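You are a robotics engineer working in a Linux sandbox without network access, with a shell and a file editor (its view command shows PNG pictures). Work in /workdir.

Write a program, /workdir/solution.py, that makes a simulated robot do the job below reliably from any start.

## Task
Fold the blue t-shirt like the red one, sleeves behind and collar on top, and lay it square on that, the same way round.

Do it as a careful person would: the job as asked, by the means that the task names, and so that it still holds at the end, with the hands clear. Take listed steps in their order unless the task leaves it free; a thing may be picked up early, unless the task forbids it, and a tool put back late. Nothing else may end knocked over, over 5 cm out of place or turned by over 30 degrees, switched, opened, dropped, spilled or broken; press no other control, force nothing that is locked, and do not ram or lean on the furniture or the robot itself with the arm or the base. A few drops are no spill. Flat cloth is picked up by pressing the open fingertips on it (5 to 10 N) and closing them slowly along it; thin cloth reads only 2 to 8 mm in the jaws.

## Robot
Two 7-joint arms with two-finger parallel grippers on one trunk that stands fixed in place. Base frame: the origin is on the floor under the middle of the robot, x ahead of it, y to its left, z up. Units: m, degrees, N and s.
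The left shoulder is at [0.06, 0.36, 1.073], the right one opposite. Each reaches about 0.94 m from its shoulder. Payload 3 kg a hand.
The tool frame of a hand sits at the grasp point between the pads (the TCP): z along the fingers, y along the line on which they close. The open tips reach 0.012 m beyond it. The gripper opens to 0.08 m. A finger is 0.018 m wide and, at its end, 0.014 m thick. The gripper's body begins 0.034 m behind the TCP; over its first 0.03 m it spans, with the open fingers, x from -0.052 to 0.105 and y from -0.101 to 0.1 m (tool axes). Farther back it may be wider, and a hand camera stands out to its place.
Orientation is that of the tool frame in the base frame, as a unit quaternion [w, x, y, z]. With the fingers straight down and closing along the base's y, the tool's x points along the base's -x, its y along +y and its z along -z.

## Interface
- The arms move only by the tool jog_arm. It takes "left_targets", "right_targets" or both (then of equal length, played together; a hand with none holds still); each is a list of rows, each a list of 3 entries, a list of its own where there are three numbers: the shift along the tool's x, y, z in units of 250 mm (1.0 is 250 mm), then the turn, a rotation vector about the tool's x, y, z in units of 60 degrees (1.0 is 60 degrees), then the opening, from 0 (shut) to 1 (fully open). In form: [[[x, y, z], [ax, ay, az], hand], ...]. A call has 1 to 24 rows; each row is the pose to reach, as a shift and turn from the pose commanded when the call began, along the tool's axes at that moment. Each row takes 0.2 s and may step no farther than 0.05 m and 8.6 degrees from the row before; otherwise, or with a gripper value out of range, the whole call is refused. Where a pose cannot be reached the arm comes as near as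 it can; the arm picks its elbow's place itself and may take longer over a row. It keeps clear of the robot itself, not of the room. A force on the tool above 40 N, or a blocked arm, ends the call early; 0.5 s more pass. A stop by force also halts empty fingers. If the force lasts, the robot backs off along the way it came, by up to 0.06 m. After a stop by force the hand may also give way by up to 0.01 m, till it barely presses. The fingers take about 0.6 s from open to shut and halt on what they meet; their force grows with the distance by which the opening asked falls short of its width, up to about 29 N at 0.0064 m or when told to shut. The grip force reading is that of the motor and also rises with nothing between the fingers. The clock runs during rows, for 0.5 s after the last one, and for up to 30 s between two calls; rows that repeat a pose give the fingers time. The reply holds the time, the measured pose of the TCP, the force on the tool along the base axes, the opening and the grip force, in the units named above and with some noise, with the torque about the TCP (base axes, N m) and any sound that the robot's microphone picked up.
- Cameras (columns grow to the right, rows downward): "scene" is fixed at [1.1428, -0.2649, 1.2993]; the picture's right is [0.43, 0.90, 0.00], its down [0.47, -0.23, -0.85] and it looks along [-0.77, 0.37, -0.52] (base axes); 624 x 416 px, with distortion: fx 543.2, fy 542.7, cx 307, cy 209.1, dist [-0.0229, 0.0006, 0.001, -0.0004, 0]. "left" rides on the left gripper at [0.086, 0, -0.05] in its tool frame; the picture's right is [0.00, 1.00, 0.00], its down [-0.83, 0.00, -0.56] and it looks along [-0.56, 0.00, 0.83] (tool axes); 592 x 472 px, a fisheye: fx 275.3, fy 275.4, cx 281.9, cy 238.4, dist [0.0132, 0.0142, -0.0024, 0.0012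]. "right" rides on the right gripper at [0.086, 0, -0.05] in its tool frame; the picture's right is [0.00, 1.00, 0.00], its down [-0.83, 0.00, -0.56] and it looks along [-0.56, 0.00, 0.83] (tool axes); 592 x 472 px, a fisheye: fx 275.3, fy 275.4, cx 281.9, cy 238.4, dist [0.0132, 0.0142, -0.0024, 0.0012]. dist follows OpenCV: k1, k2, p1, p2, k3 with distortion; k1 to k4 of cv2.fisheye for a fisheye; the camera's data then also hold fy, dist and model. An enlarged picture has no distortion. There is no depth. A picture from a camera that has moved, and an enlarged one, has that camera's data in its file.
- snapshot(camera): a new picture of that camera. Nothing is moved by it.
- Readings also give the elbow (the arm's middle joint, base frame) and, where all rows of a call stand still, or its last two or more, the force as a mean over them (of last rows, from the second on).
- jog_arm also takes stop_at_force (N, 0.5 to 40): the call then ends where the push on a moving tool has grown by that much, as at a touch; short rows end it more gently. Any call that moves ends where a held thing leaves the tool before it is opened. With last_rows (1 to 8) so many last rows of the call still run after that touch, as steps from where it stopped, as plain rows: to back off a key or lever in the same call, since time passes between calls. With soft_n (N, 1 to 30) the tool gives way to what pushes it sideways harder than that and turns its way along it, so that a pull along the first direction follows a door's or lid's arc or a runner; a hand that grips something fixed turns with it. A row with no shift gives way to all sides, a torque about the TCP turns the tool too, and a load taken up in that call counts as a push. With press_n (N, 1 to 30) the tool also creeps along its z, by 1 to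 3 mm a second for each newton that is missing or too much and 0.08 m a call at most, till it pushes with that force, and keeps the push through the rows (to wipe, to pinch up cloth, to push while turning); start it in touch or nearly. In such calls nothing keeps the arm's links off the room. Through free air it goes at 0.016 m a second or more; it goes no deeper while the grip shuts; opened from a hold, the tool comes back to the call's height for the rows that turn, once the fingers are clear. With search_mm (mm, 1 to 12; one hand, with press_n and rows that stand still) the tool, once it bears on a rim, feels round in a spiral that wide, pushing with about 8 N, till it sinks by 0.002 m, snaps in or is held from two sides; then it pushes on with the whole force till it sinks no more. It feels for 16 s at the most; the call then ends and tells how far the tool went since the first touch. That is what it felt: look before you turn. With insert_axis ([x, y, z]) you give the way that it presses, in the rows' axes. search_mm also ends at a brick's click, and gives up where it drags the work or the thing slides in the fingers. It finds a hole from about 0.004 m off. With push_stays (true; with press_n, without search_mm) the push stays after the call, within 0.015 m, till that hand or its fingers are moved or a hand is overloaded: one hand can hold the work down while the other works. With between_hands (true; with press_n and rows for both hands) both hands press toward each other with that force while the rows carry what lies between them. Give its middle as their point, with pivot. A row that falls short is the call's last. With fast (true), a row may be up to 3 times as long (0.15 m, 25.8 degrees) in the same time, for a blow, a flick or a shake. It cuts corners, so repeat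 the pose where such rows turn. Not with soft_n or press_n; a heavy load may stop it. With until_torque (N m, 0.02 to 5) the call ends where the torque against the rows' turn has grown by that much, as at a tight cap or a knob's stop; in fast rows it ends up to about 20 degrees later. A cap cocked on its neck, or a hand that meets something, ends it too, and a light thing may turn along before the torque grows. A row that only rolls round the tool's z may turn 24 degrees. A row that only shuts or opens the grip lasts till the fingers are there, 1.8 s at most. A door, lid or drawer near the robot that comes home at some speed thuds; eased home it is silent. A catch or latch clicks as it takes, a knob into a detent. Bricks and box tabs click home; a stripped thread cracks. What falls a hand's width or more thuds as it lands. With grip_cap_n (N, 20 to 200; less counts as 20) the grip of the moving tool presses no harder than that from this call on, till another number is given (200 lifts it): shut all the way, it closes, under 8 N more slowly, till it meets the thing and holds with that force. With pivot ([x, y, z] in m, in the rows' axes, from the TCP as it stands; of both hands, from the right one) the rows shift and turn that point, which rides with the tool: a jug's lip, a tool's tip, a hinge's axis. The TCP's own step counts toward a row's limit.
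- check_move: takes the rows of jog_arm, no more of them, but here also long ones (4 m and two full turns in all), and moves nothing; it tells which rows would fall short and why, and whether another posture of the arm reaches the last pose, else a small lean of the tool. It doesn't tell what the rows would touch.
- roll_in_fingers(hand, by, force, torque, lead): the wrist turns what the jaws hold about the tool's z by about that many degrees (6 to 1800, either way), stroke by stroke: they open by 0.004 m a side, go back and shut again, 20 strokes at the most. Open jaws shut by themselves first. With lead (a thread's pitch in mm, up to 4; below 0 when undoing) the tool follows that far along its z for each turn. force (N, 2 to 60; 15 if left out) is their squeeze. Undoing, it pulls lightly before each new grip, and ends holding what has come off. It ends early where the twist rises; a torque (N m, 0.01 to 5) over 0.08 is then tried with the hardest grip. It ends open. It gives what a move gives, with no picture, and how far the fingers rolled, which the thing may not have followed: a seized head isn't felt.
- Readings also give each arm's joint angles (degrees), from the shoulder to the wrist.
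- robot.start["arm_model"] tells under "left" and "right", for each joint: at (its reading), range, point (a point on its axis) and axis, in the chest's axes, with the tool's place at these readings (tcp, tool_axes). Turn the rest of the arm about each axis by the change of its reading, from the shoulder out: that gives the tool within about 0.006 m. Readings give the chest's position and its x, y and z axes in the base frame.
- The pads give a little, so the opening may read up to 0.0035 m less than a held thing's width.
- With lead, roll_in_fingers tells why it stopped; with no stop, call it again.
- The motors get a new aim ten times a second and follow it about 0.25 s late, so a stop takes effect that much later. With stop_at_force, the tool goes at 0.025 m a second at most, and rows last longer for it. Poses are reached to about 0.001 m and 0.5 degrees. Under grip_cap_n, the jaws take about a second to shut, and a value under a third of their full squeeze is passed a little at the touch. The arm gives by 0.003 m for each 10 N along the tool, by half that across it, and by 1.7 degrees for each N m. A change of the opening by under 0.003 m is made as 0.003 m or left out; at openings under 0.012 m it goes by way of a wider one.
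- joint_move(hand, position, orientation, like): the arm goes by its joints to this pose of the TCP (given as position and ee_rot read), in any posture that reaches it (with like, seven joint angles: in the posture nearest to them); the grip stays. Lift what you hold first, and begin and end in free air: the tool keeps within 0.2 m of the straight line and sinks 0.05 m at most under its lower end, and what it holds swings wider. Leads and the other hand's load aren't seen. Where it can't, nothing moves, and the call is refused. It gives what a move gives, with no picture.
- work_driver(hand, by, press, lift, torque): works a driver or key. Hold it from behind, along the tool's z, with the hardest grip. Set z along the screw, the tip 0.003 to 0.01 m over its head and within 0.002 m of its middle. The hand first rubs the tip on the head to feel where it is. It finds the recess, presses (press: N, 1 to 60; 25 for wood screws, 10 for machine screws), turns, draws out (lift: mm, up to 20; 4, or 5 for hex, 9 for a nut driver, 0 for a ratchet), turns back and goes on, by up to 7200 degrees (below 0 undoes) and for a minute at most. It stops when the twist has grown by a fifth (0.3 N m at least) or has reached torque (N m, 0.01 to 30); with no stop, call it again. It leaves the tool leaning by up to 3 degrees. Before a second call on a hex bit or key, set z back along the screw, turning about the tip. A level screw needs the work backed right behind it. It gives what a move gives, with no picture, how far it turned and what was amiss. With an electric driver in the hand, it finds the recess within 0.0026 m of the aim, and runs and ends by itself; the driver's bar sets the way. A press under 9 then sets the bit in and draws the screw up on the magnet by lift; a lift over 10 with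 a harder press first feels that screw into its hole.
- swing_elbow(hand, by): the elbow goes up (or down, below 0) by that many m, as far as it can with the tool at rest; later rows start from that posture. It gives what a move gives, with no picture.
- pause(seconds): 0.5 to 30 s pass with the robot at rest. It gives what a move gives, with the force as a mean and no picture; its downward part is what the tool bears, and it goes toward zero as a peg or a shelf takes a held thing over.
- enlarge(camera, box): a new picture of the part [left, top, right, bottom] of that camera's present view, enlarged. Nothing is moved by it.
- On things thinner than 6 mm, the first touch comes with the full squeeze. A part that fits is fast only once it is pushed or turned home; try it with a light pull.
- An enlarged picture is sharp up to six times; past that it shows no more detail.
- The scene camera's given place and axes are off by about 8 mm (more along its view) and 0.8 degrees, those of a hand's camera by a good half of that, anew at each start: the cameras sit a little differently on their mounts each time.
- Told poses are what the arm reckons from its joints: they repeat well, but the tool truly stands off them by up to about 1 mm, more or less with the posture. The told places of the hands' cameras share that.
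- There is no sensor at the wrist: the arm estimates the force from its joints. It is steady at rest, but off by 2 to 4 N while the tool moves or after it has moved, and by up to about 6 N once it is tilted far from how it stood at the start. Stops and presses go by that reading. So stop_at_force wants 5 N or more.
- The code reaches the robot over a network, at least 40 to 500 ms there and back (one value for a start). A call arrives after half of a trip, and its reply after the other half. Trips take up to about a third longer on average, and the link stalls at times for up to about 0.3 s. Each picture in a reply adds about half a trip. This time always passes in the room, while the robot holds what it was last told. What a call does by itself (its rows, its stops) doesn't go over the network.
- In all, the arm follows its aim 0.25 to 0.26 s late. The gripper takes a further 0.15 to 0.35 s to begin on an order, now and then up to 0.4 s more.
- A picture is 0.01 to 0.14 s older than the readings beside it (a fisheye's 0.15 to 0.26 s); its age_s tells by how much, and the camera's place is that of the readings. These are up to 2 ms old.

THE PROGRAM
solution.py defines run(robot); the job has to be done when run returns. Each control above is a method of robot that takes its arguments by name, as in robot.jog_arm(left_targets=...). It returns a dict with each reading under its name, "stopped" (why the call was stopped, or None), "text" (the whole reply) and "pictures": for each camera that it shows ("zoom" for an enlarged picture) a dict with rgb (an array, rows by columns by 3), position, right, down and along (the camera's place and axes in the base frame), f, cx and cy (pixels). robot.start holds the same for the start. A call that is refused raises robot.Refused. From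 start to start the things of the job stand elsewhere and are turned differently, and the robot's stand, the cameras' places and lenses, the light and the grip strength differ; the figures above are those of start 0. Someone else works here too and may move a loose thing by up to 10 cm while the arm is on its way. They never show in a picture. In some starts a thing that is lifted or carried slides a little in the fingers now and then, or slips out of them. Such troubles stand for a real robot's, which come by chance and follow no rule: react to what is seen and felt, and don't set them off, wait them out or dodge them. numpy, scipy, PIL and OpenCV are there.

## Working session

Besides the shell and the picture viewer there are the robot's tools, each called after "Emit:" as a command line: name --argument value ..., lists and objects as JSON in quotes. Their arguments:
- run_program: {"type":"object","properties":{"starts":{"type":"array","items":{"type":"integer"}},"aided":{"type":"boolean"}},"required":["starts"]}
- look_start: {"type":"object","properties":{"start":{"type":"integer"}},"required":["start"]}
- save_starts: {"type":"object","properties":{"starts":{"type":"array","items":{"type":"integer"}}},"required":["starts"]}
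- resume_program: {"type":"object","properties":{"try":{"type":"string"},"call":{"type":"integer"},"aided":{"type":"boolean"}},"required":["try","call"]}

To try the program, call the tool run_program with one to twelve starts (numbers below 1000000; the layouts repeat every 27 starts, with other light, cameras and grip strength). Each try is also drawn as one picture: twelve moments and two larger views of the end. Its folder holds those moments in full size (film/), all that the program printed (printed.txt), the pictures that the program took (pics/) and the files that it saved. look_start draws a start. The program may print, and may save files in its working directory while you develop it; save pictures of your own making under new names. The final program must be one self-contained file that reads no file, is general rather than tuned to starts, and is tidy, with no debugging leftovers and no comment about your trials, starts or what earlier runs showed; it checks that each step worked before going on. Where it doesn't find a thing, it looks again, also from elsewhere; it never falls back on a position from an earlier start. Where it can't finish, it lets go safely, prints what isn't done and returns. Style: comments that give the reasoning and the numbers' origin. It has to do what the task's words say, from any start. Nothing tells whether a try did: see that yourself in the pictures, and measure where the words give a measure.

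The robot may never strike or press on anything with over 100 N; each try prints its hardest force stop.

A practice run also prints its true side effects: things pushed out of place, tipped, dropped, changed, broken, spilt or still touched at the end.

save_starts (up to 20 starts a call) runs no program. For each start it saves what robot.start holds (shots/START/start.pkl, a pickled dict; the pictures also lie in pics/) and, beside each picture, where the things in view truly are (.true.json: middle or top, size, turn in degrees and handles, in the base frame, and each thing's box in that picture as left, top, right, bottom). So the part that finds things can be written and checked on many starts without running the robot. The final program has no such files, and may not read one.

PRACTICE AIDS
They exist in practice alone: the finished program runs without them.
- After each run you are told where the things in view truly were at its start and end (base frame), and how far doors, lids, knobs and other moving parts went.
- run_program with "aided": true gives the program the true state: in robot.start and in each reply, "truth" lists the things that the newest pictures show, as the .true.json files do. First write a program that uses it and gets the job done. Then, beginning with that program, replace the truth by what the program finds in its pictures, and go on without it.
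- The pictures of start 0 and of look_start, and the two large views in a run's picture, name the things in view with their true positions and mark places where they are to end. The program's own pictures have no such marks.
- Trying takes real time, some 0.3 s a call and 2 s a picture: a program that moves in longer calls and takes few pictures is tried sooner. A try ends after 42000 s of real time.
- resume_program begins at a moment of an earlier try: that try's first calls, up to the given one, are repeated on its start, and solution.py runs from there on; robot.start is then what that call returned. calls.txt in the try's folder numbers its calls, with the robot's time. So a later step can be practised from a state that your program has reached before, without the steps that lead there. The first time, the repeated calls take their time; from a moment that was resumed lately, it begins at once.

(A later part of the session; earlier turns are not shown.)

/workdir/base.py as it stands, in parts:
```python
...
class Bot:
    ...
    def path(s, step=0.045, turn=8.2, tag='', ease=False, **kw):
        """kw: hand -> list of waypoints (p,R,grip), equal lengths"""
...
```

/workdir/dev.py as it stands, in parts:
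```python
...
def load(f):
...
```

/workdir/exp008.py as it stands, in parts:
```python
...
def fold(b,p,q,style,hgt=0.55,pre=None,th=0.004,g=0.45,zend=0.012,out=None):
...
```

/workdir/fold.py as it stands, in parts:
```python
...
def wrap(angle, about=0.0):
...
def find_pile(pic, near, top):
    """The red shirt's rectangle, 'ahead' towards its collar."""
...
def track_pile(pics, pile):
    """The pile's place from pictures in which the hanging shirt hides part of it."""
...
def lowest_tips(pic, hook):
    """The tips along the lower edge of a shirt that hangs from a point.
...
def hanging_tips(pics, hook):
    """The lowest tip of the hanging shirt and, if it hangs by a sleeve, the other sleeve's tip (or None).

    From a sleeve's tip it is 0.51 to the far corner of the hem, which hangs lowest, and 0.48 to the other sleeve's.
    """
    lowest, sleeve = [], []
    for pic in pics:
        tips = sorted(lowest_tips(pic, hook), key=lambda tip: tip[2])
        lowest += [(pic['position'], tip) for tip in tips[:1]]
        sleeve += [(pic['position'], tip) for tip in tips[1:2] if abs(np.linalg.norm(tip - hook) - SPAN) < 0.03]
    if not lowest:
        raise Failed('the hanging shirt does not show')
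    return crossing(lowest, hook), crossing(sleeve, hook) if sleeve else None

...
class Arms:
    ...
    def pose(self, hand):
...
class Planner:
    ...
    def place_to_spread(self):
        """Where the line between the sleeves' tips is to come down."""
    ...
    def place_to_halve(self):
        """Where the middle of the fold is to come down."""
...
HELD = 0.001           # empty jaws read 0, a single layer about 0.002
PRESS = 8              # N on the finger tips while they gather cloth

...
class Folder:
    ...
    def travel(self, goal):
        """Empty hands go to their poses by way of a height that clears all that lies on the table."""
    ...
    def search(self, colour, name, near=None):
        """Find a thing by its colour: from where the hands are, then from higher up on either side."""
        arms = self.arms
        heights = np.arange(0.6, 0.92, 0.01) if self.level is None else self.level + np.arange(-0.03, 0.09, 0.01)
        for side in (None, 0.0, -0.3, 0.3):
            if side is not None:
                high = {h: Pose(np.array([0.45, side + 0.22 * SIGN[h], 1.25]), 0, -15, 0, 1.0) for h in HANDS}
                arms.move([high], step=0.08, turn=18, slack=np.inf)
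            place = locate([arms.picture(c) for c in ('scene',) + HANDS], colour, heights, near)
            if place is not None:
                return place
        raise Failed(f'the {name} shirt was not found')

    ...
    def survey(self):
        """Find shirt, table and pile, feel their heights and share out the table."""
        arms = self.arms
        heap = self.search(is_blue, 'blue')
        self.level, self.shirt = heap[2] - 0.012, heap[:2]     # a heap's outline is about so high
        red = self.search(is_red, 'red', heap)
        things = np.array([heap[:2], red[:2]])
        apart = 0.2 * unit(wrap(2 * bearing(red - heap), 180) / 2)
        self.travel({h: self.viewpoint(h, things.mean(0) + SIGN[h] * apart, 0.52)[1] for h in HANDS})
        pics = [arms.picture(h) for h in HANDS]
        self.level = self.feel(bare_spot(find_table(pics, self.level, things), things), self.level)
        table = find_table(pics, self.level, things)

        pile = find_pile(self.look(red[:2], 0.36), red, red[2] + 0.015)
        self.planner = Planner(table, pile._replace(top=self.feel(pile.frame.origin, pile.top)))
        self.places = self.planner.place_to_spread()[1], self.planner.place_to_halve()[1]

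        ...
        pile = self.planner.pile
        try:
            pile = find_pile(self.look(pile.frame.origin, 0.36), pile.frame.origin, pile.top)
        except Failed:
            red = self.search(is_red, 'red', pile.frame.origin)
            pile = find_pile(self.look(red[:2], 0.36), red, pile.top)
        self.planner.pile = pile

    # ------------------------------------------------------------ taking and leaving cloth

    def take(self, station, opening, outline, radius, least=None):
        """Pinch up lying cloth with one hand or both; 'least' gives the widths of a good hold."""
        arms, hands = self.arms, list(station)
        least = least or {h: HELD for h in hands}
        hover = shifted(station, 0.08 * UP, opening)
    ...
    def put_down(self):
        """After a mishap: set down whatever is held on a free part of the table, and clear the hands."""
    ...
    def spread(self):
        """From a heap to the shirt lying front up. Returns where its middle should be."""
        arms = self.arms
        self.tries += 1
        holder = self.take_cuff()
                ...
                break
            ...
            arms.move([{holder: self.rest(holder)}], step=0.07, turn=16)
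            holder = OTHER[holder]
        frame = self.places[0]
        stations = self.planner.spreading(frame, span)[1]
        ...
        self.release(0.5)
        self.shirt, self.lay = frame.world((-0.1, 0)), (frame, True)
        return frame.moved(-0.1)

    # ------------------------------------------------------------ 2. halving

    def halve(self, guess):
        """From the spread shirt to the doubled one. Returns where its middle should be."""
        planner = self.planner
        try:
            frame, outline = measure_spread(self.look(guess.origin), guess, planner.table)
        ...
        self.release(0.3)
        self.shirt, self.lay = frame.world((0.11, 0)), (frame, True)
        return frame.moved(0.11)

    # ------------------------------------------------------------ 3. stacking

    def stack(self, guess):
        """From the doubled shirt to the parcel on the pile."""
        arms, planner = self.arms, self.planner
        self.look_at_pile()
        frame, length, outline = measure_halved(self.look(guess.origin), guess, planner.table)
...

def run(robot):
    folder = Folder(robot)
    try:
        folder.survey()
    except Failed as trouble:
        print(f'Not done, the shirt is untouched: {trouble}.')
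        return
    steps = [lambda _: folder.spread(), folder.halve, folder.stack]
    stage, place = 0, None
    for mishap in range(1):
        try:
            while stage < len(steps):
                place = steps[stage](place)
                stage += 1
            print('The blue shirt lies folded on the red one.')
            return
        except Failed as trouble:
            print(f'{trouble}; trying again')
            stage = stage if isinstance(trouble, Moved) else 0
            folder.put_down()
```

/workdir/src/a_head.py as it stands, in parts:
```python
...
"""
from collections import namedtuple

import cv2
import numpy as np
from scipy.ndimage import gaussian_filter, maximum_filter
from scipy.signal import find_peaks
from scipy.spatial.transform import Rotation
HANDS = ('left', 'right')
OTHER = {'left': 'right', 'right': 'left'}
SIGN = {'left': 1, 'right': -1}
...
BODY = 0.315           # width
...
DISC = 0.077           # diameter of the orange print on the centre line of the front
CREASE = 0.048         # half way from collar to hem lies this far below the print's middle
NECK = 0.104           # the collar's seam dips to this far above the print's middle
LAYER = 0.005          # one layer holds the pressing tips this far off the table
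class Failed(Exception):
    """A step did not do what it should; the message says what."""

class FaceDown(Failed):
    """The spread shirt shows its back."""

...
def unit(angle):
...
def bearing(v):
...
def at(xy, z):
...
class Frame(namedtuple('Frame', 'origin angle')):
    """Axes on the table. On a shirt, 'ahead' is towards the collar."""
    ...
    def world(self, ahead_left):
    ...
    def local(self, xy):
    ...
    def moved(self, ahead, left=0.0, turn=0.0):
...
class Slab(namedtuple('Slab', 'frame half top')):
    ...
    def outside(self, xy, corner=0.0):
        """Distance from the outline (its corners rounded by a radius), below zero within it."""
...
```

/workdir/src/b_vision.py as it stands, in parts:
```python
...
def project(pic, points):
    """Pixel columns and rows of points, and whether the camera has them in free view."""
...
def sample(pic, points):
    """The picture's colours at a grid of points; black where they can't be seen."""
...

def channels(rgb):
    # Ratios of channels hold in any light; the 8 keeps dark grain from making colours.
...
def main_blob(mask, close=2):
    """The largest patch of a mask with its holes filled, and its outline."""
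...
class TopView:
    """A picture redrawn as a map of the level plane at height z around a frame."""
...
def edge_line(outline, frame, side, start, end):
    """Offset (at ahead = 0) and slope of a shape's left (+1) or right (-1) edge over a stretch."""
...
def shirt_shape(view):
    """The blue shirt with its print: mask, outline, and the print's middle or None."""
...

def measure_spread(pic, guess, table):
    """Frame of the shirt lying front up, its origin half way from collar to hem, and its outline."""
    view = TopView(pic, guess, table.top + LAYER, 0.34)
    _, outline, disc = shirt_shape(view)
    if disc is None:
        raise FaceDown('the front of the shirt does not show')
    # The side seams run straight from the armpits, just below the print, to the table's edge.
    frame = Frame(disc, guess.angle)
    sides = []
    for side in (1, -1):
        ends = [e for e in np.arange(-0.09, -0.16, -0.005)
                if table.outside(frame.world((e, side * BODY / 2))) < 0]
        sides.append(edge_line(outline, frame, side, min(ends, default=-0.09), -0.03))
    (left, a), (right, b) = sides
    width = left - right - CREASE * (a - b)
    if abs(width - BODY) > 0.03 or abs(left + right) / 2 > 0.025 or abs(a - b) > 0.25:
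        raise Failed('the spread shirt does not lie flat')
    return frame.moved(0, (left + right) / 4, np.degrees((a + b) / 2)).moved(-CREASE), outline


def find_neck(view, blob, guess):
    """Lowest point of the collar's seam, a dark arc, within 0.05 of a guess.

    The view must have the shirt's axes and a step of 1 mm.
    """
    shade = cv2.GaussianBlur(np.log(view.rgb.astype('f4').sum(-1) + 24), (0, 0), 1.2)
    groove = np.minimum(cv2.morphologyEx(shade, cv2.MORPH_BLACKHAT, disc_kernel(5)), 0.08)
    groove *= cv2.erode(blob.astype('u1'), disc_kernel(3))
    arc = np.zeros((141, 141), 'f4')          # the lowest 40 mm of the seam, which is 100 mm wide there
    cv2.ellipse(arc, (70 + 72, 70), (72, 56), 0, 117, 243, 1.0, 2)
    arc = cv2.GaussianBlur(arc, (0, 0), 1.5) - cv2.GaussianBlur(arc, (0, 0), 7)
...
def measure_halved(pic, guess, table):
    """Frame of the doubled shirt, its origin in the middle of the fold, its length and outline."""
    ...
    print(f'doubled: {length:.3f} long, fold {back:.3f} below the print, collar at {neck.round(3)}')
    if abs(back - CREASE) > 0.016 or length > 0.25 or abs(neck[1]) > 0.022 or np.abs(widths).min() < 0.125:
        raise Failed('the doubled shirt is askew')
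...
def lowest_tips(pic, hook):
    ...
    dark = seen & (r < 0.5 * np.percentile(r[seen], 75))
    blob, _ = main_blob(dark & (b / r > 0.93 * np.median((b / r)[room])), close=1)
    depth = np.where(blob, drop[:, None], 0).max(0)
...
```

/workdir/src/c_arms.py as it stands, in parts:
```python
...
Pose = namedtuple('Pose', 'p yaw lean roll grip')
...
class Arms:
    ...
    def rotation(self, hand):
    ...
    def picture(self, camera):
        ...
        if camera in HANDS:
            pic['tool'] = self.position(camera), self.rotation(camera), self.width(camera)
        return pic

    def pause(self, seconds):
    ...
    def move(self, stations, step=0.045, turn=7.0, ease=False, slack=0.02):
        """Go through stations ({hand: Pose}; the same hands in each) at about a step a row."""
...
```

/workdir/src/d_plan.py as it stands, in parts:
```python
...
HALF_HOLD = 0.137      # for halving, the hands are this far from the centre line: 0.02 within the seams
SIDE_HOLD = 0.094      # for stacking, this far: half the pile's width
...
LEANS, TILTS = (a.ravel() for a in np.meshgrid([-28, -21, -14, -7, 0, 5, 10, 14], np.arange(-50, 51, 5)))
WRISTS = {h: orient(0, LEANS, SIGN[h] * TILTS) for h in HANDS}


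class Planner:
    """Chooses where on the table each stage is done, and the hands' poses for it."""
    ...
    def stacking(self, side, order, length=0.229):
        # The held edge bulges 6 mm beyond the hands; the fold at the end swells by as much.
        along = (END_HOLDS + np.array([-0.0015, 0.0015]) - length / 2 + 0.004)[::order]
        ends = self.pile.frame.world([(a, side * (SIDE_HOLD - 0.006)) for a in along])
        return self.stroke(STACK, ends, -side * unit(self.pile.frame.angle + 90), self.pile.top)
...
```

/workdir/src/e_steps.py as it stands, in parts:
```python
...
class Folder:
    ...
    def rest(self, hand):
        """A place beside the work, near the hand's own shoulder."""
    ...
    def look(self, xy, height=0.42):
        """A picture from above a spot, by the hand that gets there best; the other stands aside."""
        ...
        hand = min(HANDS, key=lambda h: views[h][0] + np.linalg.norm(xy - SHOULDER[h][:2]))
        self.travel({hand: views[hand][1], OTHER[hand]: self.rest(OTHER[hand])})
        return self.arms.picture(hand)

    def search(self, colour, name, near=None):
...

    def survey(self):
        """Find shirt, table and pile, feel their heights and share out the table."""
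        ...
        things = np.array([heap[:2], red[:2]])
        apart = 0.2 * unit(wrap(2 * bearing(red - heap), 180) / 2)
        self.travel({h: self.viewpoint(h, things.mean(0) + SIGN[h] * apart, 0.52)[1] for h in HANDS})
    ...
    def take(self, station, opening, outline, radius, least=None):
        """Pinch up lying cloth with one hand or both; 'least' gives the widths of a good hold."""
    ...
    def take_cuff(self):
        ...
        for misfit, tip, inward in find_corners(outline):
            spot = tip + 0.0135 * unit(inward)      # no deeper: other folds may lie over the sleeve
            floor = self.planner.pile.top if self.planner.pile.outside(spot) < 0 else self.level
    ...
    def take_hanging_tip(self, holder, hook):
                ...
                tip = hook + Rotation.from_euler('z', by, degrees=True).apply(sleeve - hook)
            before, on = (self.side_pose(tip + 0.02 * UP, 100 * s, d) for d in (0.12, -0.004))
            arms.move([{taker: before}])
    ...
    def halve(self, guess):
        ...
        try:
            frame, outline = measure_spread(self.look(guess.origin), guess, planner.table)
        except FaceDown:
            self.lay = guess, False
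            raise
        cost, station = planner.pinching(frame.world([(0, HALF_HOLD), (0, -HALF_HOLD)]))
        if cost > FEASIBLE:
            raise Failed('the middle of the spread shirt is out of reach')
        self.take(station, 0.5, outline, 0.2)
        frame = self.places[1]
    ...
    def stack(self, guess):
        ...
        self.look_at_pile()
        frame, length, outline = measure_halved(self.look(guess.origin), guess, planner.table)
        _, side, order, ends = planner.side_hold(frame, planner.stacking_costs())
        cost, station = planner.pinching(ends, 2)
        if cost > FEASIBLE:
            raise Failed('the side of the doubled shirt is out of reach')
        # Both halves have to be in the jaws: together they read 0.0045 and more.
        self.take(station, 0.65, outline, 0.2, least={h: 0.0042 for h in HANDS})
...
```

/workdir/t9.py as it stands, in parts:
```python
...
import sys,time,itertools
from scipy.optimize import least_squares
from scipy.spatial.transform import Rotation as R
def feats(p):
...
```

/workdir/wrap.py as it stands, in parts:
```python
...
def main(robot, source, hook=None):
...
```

```bash
cd /workdir && cp -r src src_018 && python3 - <<'EOF'
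import re
def sub(f,a,b,n=1):
    s=open(f).read(); assert s.count(a)>=1,(f,a); open(f,'w').write(s.replace(a,b,n))
A,B,C,D,E=['src/'+x for x in ('a_head.py','b_vision.py','c_arms.py','d_plan.py','e_steps.py')]
sub(A,"from collections import namedtuple\n","from collections import namedtuple\nfrom itertools import combinations\n")
sub(A,"from scipy.signal","from scipy.optimize import least_squares\nfrom scipy.signal")
sub(A,"CREASE = 0.048 ","CREASE = 0.05  ")
sub(A,'''class FaceDown(Failed):
    """The spread shirt shows its back."""''','''class FaceDown(Failed):
    """The shirt lies flat, but shows its back."""''')
sub(B,'''def channels(rgb):''','''def camera_axes(pic):
    return np.array([pic['right'], pic['down'], pic['along']])


def remounted(pic, error):
    """The picture with its camera shifted (error[:3]) and turned (error[3:], radians) in its own axes."""
    axes = camera_axes(pic)
    right, down, along = Rotation.from_rotvec(error[3:]).as_matrix().T @ axes
    return dict(pic, position=pic['position'] + error[:3] @ axes, right=right, down=down, along=along)


def landmarks(pic):
    """Lines of sight (in the camera's axes) and descriptors of a hand camera's view of the room."""
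    points, marks = cv2.SIFT_create(1500, contrastThreshold=0.02).detectAndCompute(
        cv2.cvtColor(pic['rgb'], cv2.COLOR_RGB2GRAY), None)
    if len(points) < 10:
        return np.zeros((0, 3)), None
    lens = np.array([[pic['f'], 0, pic['cx']], [0, pic['fy'], pic['cy']], [0, 0, 1]])
    pixels = np.array([[p.pt for p in points]]) - 0.25         # SIFT's enlarged first octave adds this
    rays = np.c_[cv2.fisheye.undistortPoints(pixels, lens, np.array(pic['dist']))[0], np.ones(len(points))]
    rays /= np.linalg.norm(rays, axis=1, keepdims=True)
    free = project(pic, pic['position'] + rays @ camera_axes(pic))[2]
    return rays[free], marks[free]


def mount_error(pics):
    """How a hand's camera is off its told place, from pictures of the room at rest.

    Two lines of sight to the same landmark must cross; the error is fitted so that they do.
    """
    views = [(pic, *landmarks(pic)) for pic in pics]
    pairs = []
    for (p, rays_p, marks_p), (q, rays_q, marks_q) in combinations([v for v in views if len(v[1]) >= 10], 2):
        matches = [a for a, b in cv2.BFMatcher().knnMatch(marks_p, marks_q, k=2) if a.distance < 0.75 * b.distance]
        pairs.append((p, q, rays_p[[m.queryIdx for m in matches]], rays_q[[m.trainIdx for m in matches]]))

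    def misses(error):
        angles = [np.zeros(0)]
        for p, q, a, b in pairs:
            p, q = remounted(p, error), remounted(q, error)
            base, a, b = q['position'] - p['position'], a @ camera_axes(p), b @ camera_axes(q)
            normals = np.c_[np.cross(base, a), np.cross(base, b)]
            angles.append((normals[:, :3] * b).sum(1) / (np.linalg.norm(normals, axis=1) + 1e-9))
        return np.concatenate(angles)

    error, usual = np.zeros(6), np.repeat([0.005, 0.01], 3)    # the mounts' stated scatter
    likely = np.abs(misses(error)) < 0.05
    for noise in (0.01, 0.003, 0.0015):                        # down to 0.4 pixels
        error = least_squares(lambda e: np.r_[misses(e)[likely] / noise, e / usual], error,
                              loss='cauchy', x_scale=0.005).x
    return error if (np.abs(error) < 4 * usual).all() else np.zeros(6)


def channels(rgb):''')
s=open(B).read()
i,j=s.index('def measure_spread'),s.index('def find_neck')
s=s[:i]+'''def measure_spread(pic, guess, table):
    """Frame of the spread shirt, its origin on the line to lift it by, and its outline."""
    view = TopView(pic, guess, table.top + LAYER, 0.34)
    _, outline, disc = shirt_shape(view)
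    # The side seams run straight from the armpits, just below the print, to the table's edge.
    frame = guess.moved(0.03) if disc is None else Frame(disc, guess.angle)
    sides, armpits, rim = [], [], frame.local(outline)
    for side in (1, -1):
        ends = [e for e in np.arange(-0.08, -0.16, -0.005)
                if table.outside(frame.world((e, side * BODY / 2))) < 0]
        offset, slope = edge_line(outline, frame, side, min(ends, default=-0.08), -0.03)
        sleeve = (side * (rim[:, 1] - offset - slope * rim[:, 0]) > 0.02) & (rim[:, 0] > -0.08)
        sides.append((offset, slope))
        armpits.append(rim[sleeve, 0].min(initial=1))
    (left, a), (right, b) = sides
    width = left - right - CREASE * (a - b)
    if abs(width - BODY) > 0.03 or abs(left + right) / 2 > 0.03 or abs(a - b) > 0.25 or max(armpits) > 0.08:
        raise Failed('the spread shirt does not lie flat')
    # The part above the sleeves' tips lies folded back, under the shirt or else over the print.
    if disc is None:
        frame = frame.moved(np.mean(armpits) + 0.006, (left + right) / 2, np.degrees((a + b) / 2))
    else:
        frame = frame.moved(0, (left + right) / 4, np.degrees((a + b) / 2))
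    # Unfolded, the shoulders are 0.133 above the print where the hands go; keep the jaws clear of that flap.
    rim = frame.local(outline)
    top = min(rim[np.abs(rim[:, 1] - y) < 0.005, 0].max(initial=0) for y in (HALF_HOLD, -HALF_HOLD))
    return frame.moved(-np.clip(0.133 - 2 * top + 0.027, CREASE, CREASE + 0.01)), outline


'''+s[j:]
s=s.replace('''    if disc is None:
        raise Failed('the front of the doubled shirt does not show')''','''    if disc is None:
        raise FaceDown('the front of the doubled shirt does not show')''')
s=s.replace('''    blob, _ = main_blob(dark & (b / r > 0.93 * np.median((b / r)[room])), close=1)''','''    # Against a dim wall it is plainly blue, unlike anything black that hangs there.
    bluer = 0.93 if np.median(g[room]) > 190 else 1.08
    blob, _ = main_blob(dark & (b / r > bluer * np.median((b / r)[room])), close=1)''')
s=s.replace("abs(back - CREASE) > 0.016","abs(back - CREASE - 0.003) > 0.017")
open(B,'w').write(s)
sub(C,'''for h in HANDS}

    def position''','''for h in HANDS}
        self.mounts = {h: np.zeros(6) for h in HANDS}

    def position''')
sub(C,'''            pic['tool'] = self.position(camera), self.rotation(camera), self.width(camera)
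        return pic''','''            pic['tool'] = self.position(camera), self.rotation(camera), self.width(camera)
            return remounted(pic, self.mounts[camera])
        return pic''')
sub(D,"side * (SIDE_HOLD - 0.006)","side * (SIDE_HOLD - 0.017)")
sub(D,"# The held edge bulges 6 mm beyond the hands; the fold at the end swells by as much.","# Let go, the held edge comes to lie 0.017 beyond the hands.")
sub(D,"- length / 2 + 0.004)","- length / 2 + 0.007)")
sub(E,'''    def survey(self):''','''    def calibrate(self, spot):
        """Pinching a cuff wants 3 mm: find the cameras' mounting errors, turning both hands every way."""
        arms, pics = self.arms, {h: [] for h in HANDS}
        middle = np.array([0.5, np.clip(spot[1], -0.15, 0.15), self.level + 0.22])
        for yaw, lean, ahead in ((-60, -5, 0), (-60, -50, -0.06), (0, -20, 0.1), (60, -50, -0.06), (60, -5, 0)):
            arms.move([{h: Pose(middle + (ahead, 0.22 * SIGN[h], 0), yaw - 20 * SIGN[h], lean, 0, 1.0)
                        for h in HANDS}], step=0.08, turn=18, slack=np.inf)
            arms.pause(0.5)
            for hand in HANDS:
                pics[hand].append(arms.picture(hand))
        arms.mounts = {h: mount_error(pics[h]) for h in HANDS}
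        print('mounts', [(m[:3] * 1000).round(1).tolist() + np.degrees(m[3:]).round(2).tolist() for m in arms.mounts.values()])

    def survey(self):''')
sub(E,'''        apart = 0.2 *''','''        self.calibrate(things.mean(0))
        apart = 0.2 *''')
sub(E,'''OTHER[hand]: self.rest(OTHER[hand])})
        return self.arms.picture(hand)''','''OTHER[hand]: self.rest(OTHER[hand])})
        self.arms.pause(0.5)                  # pictures are a quarter of a second old
        return self.arms.picture(hand)''')
sub(E,"tip + 0.0135 *","tip + 0.011 *")
sub(E,"(0.12, -0.004)","(0.12, -0.011)")
sub(E,"self.take(station, 0.5, outline, 0.2)","self.take(station, 0.42, outline, 0.2)")
sub(E,'''        try:
            frame, outline = measure_spread(self.look(guess.origin), guess, planner.table)
        except FaceDown:
            self.lay = guess, False
            raise
''','''        frame, outline = measure_spread(self.look(guess.origin), guess, planner.table)
''')
sub(E,'''        frame, length, outline = measure_halved(self.look(guess.origin), guess, planner.table)
''','''        try:
            frame, length, outline = measure_halved(self.look(guess.origin), guess, planner.table)
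        except FaceDown:
            self.lay = guess, False
            raise
''')
EOF
python3 -c "import dev"; cat t4.py; python3 - <<'EOF'
import os; os.chdir('/workdir')
from dev import *
import re
for d in sorted(glob.glob('runs/018_*')):
    T=open(d+'/log.txt').read().split('\n'); o=[]
    for x in T:
        if 'look_at_tips' in x and 'pics/' in x:
            p=load(d+'/'+x.split()[1]); hook=np.array([0.49,0.1 if 'right' in x else -0.1,1.417])
            across=F.at(F.unit(F.bearing(hook-p['position'])+90),0)
            lateral, drop = np.arange(-0.2, 0.2, 0.002), np.arange(0.08, 0.6, 0.002)
            rgb, seen = F.sample(p, hook + lateral[None, :, None] * across - drop[:, None, None] * F.UP)
            r,g,b=F.channels(rgb); room = seen & (g > np.percentile(g[seen], 50)) & (g < 255)
            o.append(x.split()[1][9]+str(int(np.median(g[room]))))
    print(d[-2:],*o)
EOF
```

```text
from dev import *
import time
ims=[]
if not os.path.exists('tmp/scenes.pkl'):
    S={}
    for k in range(28,40):
        P=[load(f) for f in sorted(glob.glob(f'runs/011_start{k}/pics/*.png'))[3:]]
        b,r=truth(k)
        T=F.find_table(P[:2],0.728,[np.array(b['centre'][:2]),np.array(r['centre'][:2])]); T=T._replace(half=T.half-0.005)
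        S[k]=(T,F.find_pile(P[2],np.array(r['centre']),0.772))
    pickle.dump(S,open('tmp/scenes.pkl','wb'))
S=pickle.load(open('tmp/scenes.pkl','rb'))
def draw(k,T,pl,f1,f2,e):
    a=np.full((400,400,3),255,'u1'); px=lambda p:np.round(np.c_[200-p[:,1]*250,(1.3-p[:,0])*250]).astype('i4')
    L=lambda p,c:cv2.polylines(a,[px(np.array(p))],True,c,1,16)
    L(rect(T),(0,100,160));L(rect(pl),(0,0,255)); L(pl.frame.world([[0,0],[0.11,0]]),(0,0,255)); L([[0.2,0.5],[0.2,-0.5]],(0,0,0))
    L(f1.world([[0,0.24],[0,-0.24],[-0.07,-0.16],[-0.32,-0.16],[-0.32,0.16],[-0.07,0.16]]),(255,0,0))
    L(f2.world([[0,0.16],[0,-0.16],[0.15,-0.2],[0.23,0],[0.15,0.2]]),(0,160,0)); L(e,(0,0,0)); cv2.circle(a,tuple(int(x) for x in px(e)[0]),4,(0,0,0))
    for h in F.HANDS: cv2.circle(a,tuple(int(x) for x in px(F.SHOULDER[h][None])[0]),195,(200,200,200))
    cv2.putText(a,str(k%27),(5,20),0,0.6,0); return a
for k,(T,pl) in S.items():
    t=time.time(); P=F.Planner(T,pl)
    c1,f1=P.place_to_spread(); c2,f2=P.place_to_halve(); sc=P.stacking_costs(); c,side,order,e=P.side_hold(f2,sc)
    print(k%27,f'spread {c1:.2f} {f1.origin.round(2)} {f1.angle:.0f} stroke {P.spreading(f1,0.445)[0]:.2f} | halve {c2:.2f} {f2.origin.round(2)} {f2.angle:.0f} stroke {P.halving(f2)[0]:.2f} pinch {P.pinching(e,2)[0]:.2f} {side} {order} | stack',np.round(list(sc.values()),1),f'{time.time()-t:.1f}s')
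    ims.append(draw(k,T,pl,f1,f2,e))
mont.mont(ims,'tmp/a.jpg',4 if len(ims)<13 else 6,400 if len(ims)<13 else 320,400 if len(ims)<13 else 320)
55 r182 r217 r224 l138 l145 l161
56 r195 r220 r194
57 r207 r208 r208
58 r205 r228 r211 l142 l157 l161 l148 l168 l156 l148 l150 l177
60 r189 r195 r198
62 r203 r197 r189
63 r205 r219 r207
64 r214 r218 r205
66 r189 r216 r198
68 r208 r222 r204
74
79 r193 r213 r206 l115 l127 l119
```

```bash
cd /workdir && sed -i 's/np.median(g\[room\]) > 190/np.median(g[room]) > 180/' src/b_vision.py && python3 t4.py
```

```text
1 spread 0.00 [ 0.68 -0.02] 45 stroke 0.00 | halve 0.39 [ 0.57 -0.12] 38 stroke 0.00 pinch 0.00 1 -1 | stack [5.1 0.4 4.6 0.1] 9.5s
2 spread 0.00 [ 0.72 -0.11] 46 stroke 0.00 | halve 0.16 [ 0.58 -0.19] 38 stroke 0.00 pinch 0.00 1 -1 | stack [4.  0.2 4.9 0.1] 9.3s
3 spread 0.00 [ 0.69 -0.11] 44 stroke 0.00 | halve 0.31 [ 0.56 -0.18] 36 stroke 0.00 pinch 0.00 1 -1 | stack [3.7 0.3 4.9 0.1] 9.1s
4 spread 0.00 [ 0.7  -0.04] 45 stroke 0.00 | halve 0.60 [ 0.55 -0.14] 45 stroke 0.00 pinch 0.00 1 -1 | stack [5.4 0.5 6.7 0.1] 9.4s
5 spread 1.14 [ 0.57 -0.41] -6 stroke 0.12 | halve 3.19 [ 0.3  -0.47] 1 stroke 0.32 pinch 2.52 1 1 | stack [0.2 0.8 1.8 0.9] 9.6s
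6 spread 0.05 [ 0.73 -0.17] 44 stroke 0.00 | halve 0.38 [ 0.63 -0.25] 44 stroke 0.03 pinch 0.00 1 -1 | stack [1.7 0.2 3.6 0.1] 9.5s
7 spread 0.00 [0.78 0.02] 0 stroke 0.00 | halve 29.78 [0.59 0.04] 0 stroke 0.00 pinch 4.20 -1 -1 | stack [54.  38.3 43.8 25.5] 8.8s
8 spread 0.09 [ 0.71 -0.  ] 45 stroke 0.00 | halve 0.84 [ 0.61 -0.07] 30 stroke 0.03 pinch 0.00 1 -1 | stack [2.5 0.8 3.7 0.2] 8.7s
9 spread 0.00 [ 0.69 -0.07] 45 stroke 0.00 | halve 0.57 [ 0.55 -0.17] 52 stroke 0.00 pinch 0.00 1 -1 | stack [5.7 0.6 6.7 0.2] 9.1s
10 spread 0.00 [0.69 0.05] 46 stroke 0.00 | halve 0.40 [ 0.55 -0.07] 46 stroke 0.00 pinch 0.21 -1 -1 | stack [8.5 0.4 5.6 0.2] 9.0s
11 spread 0.06 [ 0.73 -0.07] 45 stroke 0.06 | halve 0.37 [ 0.58 -0.18] 45 stroke 0.00 pinch 0.00 1 -1 | stack [5.7 0.3 6.1 0.1] 9.0s
12 spread 1.13 [ 0.83 -0.12] 22 stroke 0.19 | halve 1.08 [ 0.65 -0.24] 45 stroke 0.08 pinch 0.06 1 -1 | stack [3.9 0.1 6.9 0.1] 8.8s
13 spread 0.00 [ 0.7  -0.04] 45 stroke 0.00 | halve 0.26 [ 0.59 -0.14] 52 stroke 0.00 pinch 0.00 1 -1 | stack [4.4 0.2 5.4 0.1] 9.1s
14 spread 0.13 [ 0.72 -0.08] 45 stroke 0.06 | halve 0.64 [ 0.57 -0.23] 45 stroke 0.00 pinch 0.00 1 -1 | stack [10.4  0.6 10.9  0.1] 8.8s
15 spread 0.68 [ 0.54 -0.46] 0 stroke 0.00 | halve 2.28 [ 0.5  -0.49] 75 stroke 1.15 pinch 0.06 1 -1 | stack [0.3 0.7 2.2 0.5] 9.0s
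16 spread 0.00 [ 0.71 -0.11] 45 stroke 0.00 | halve 0.15 [ 0.56 -0.22] 45 stroke 0.00 pinch 0.00 1 -1 | stack [5.9 0.1 6.3 0.1] 8.8s
17 spread 0.05 [ 0.71 -0.  ] 45 stroke 0.00 | halve 0.50 [ 0.59 -0.11] 45 stroke 0.00 pinch 0.00 1 -1 | stack [3.7 0.4 5.3 0.1] 9.1s
18 spread 0.00 [ 0.72 -0.06] 45 stroke 0.00 | halve 0.20 [ 0.56 -0.16] 45 stroke 0.00 pinch 0.00 1 -1 | stack [4.2 0.2 5.7 0.1] 9.2s
19 spread 1.53 [ 0.56 -0.43] 0 stroke 0.29 | halve 4.59 [ 0.42 -0.54] 60 stroke 1.15 pinch 3.40 1 -1 | stack [1.7 0.2 2.4 0.5] 9.6s
20 spread 0.05 [0.69 0.09] 44 stroke 0.00 | halve 0.45 [0.56 0.03] 36 stroke 0.06 pinch 0.12 -1 -1 | stack [23.2  0.7 20.4  0.3] 9.4s
21 spread 0.00 [ 0.71 -0.11] 45 stroke 0.00 | halve 0.17 [ 0.57 -0.23] 45 stroke 0.00 pinch 0.00 1 -1 | stack [6.  0.1 6.3 0.1] 9.4s
22 spread 0.59 [ 0.77 -0.04] 38 stroke 0.27 | halve 0.33 [ 0.65 -0.16] 45 stroke 0.13 pinch 0.00 1 -1 | stack [6.4 0.1 6.3 0.1] 9.1s
23 spread 0.05 [ 0.71 -0.06] 45 stroke 0.00 | halve 0.43 [ 0.57 -0.16] 45 stroke 0.00 pinch 0.00 1 -1 | stack [6.7 0.4 7.4 0.1] 9.1s
24 spread 0.38 [ 0.74 -0.05] 44 stroke 0.11 | halve 0.24 [ 0.62 -0.14] 44 stroke 0.06 pinch 0.00 1 -1 | stack [5.  0.2 5.4 0.1] 9.1s
25 spread 0.46 [0.74 0.03] 45 stroke 0.26 | halve 1.01 [ 0.62 -0.07] 45 stroke 0.17 pinch 0.00 1 -1 | stack [4.8 0.7 4.3 0.2] 9.6s
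26 spread 0.14 [ 0.72 -0.1 ] 46 stroke 0.00 | halve 0.12 [ 0.58 -0.25] 46 stroke 0.00 pinch 0.00 1 -1 | stack [6.4 0.1 6.4 0.1] 9.5s
```

View /workdir/tmp/a.jpg

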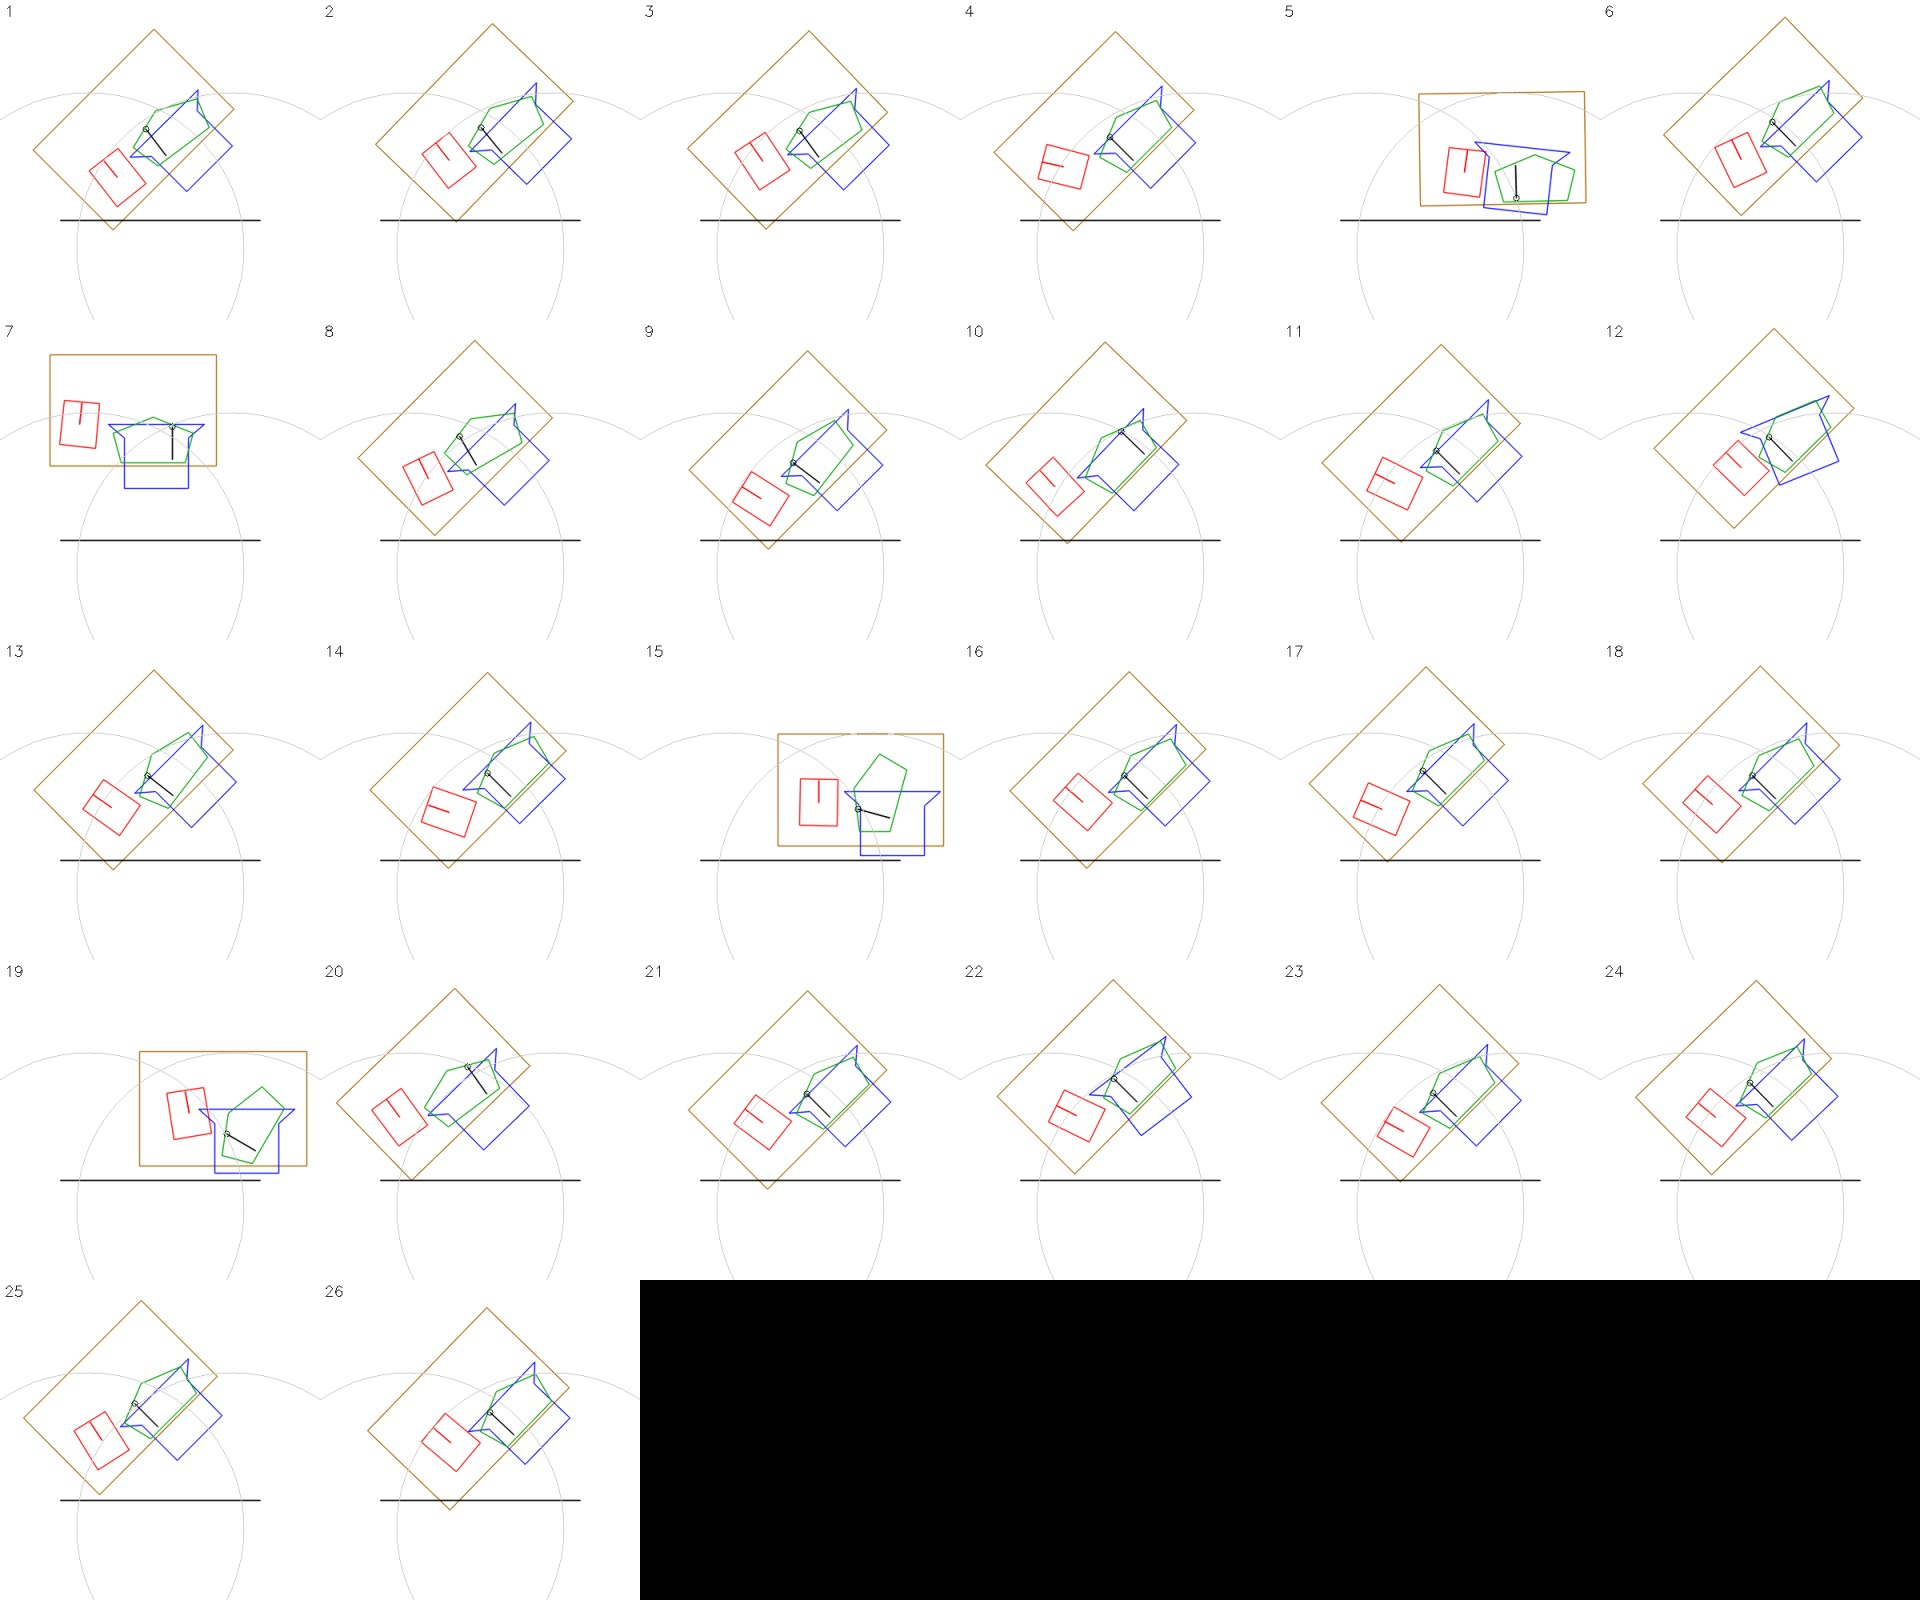

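```bash
cd /workdir && python3 - <<'EOF'
def sub(f,a,b,n=1):
    s=open(f).read(); assert s.count(a)>=1,(f,a); open(f,'w').write(s.replace(a,b,n))
A,B,C,D,E=['src/'+x for x in ('a_head.py','b_vision.py','c_arms.py','d_plan.py','e_steps.py')]
s=open(E).read()
i,j=s.index("        self.places = self.planner.place_to_spread()"),s.index("    # ------------------------------------------------------------ taking and leaving cloth")
s=s[:i]+'''        self.share_table()

    def share_table(self):
        self.places = self.planner.place_to_spread()[1], self.planner.place_to_halve()[1]

    def look_at_pile(self):
        """Someone may have moved the pile: measure it again, and if so share out the table anew."""
        before = self.planner.pile
        pic = self.look(before.frame.origin, 0.36)
        pile = track_pile([pic], before)
        if pile is not before:
            pic = self.look(pile.frame.origin, 0.36)
        with suppress(Failed):                # the blue shirt may cover a part of it
            pile = find_pile(pic, pile.frame.origin, pile.top)
        self.planner.pile = pile
        if np.linalg.norm(pile.frame.origin - before.frame.origin) > 0.025:
            self.share_table()

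'''+s[j:]
i=s.index("def run(robot):")
s=s[:i]+'''def run(robot):
    folder = Folder(robot)
    steps = [folder.survey, folder.spread, folder.halve, folder.stack]
    stage = 0
    for _ in range(ATTEMPTS):
        try:
            while stage < len(steps):
                steps[stage]()
                stage += 1
            print('The blue shirt lies folded on the red one.')
            return
        except (Failed, ValueError, IndexError) as trouble:    # the last two: a picture that makes no sense
            print(f'Mishap in the step "{steps[stage].__name__}": {trouble}.')
            # However the shirt lies now, spreading it again makes a clean beginning.
            stage = stage if isinstance(trouble, Moved) else min(stage, 1)
            with suppress(Failed, robot.Refused):
                folder.put_down()
    print('Not done: the blue shirt does not lie neatly folded on the red one.')
'''
open(E,'w').write(s)
sub(A,"from itertools","from contextlib import suppress\nfrom itertools")
sub(E,"PRESS = 8 ","ATTEMPTS = 2\nPRESS = 8 ")
sub(E,'''        arms = self.arms
        now = {h: arms.pose(h) for h in HANDS if arms.grip''','''        arms = self.arms
        if self.level is None:                # nothing has been approached yet
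            return
        now = {h: arms.pose(h) for h in HANDS if arms.grip''')
sub(E,'''"""From a heap to the shirt lying front up. Returns where its middle should be."""''','''"""From a heap to the shirt lying front up."""''')
sub(E,'''            holder = OTHER[holder]
''','''            arms.pause(1.5)                   # it swings
            holder = OTHER[holder]
''')
sub(E,'''        self.shirt, self.lay = frame.world((-0.1, 0)), (frame, True)
        return frame.moved(-0.1)
''','''        self.shirt, self.lay = frame.world((-0.1, 0)), (frame.moved(-0.1), True)
''')
sub(E,'''    def halve(self, guess):
        """From the spread shirt to the doubled one. Returns where its middle should be."""
        planner = self.planner
''','''    def halve(self):
        """From the spread shirt to the doubled one."""
        planner, guess = self.planner, self.lay[0]
        self.look_at_pile()
''')
sub(E,'''        self.shirt, self.lay = frame.world((0.11, 0)), (frame, True)
        return frame.moved(0.11)
''','''        self.shirt, self.lay = frame.world((0.11, 0)), (frame.moved(0.11), True)
''')
sub(E,'''    def stack(self, guess):''','''    def stack(self):''')
sub(E,'''        arms, planner = self.arms, self.planner
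        self.look_at_pile()''','''        arms, planner, guess = self.arms, self.planner, self.lay[0]
        self.look_at_pile()''')
sub(B,'''        tips = sorted(lowest_tips(pic, hook), key=lambda tip: tip[2])''','''        tips = sorted((t for t in lowest_tips(pic, hook) if np.linalg.norm(t - hook) < 0.56), key=lambda t: t[2])''')
EOF
python3 -c "import dev"
cat > solution.py <<'EOF'
import sys
sys.path.insert(0,'/workdir')
import wrap, numpy as np
def hook(F,robot,k):
    if k%27!=7: return False
    f=F.Folder(robot); f.survey(); a=f.arms; pile=f.planner.pile
    print('pile',pile)
    def red():
        r=robot.snapshot(camera='scene'); print([t for t in r['truth'] if 'red' in t['name']])
    red()
    # push from the left side
    yaw=pile.frame.angle-90
    P=lambda y,z:F.Pose(F.at(pile.frame.world((0,y)),f.level+z),yaw,25,0,1.0)
    f.travel({'left':P(0.14,0.035),'right':f.rest('right')})
    a.picture('left')
    for y in (0.11,0.10,0.09,0.07):
        a.move([{'left':P(y,0.035)}],step=0.01,slack=0.01); print(a.reply['left_force'])
    a.picture('left'); red()
    a.move([{'left':P(0.0,0.035)}],step=0.012,slack=0.01); print(a.reply['left_force'])
    a.picture('left'); red()
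    return True
def run(robot): wrap.main(robot,open('/workdir/fold.py').read(),hook)
EOF
```

```text
(no output)
```

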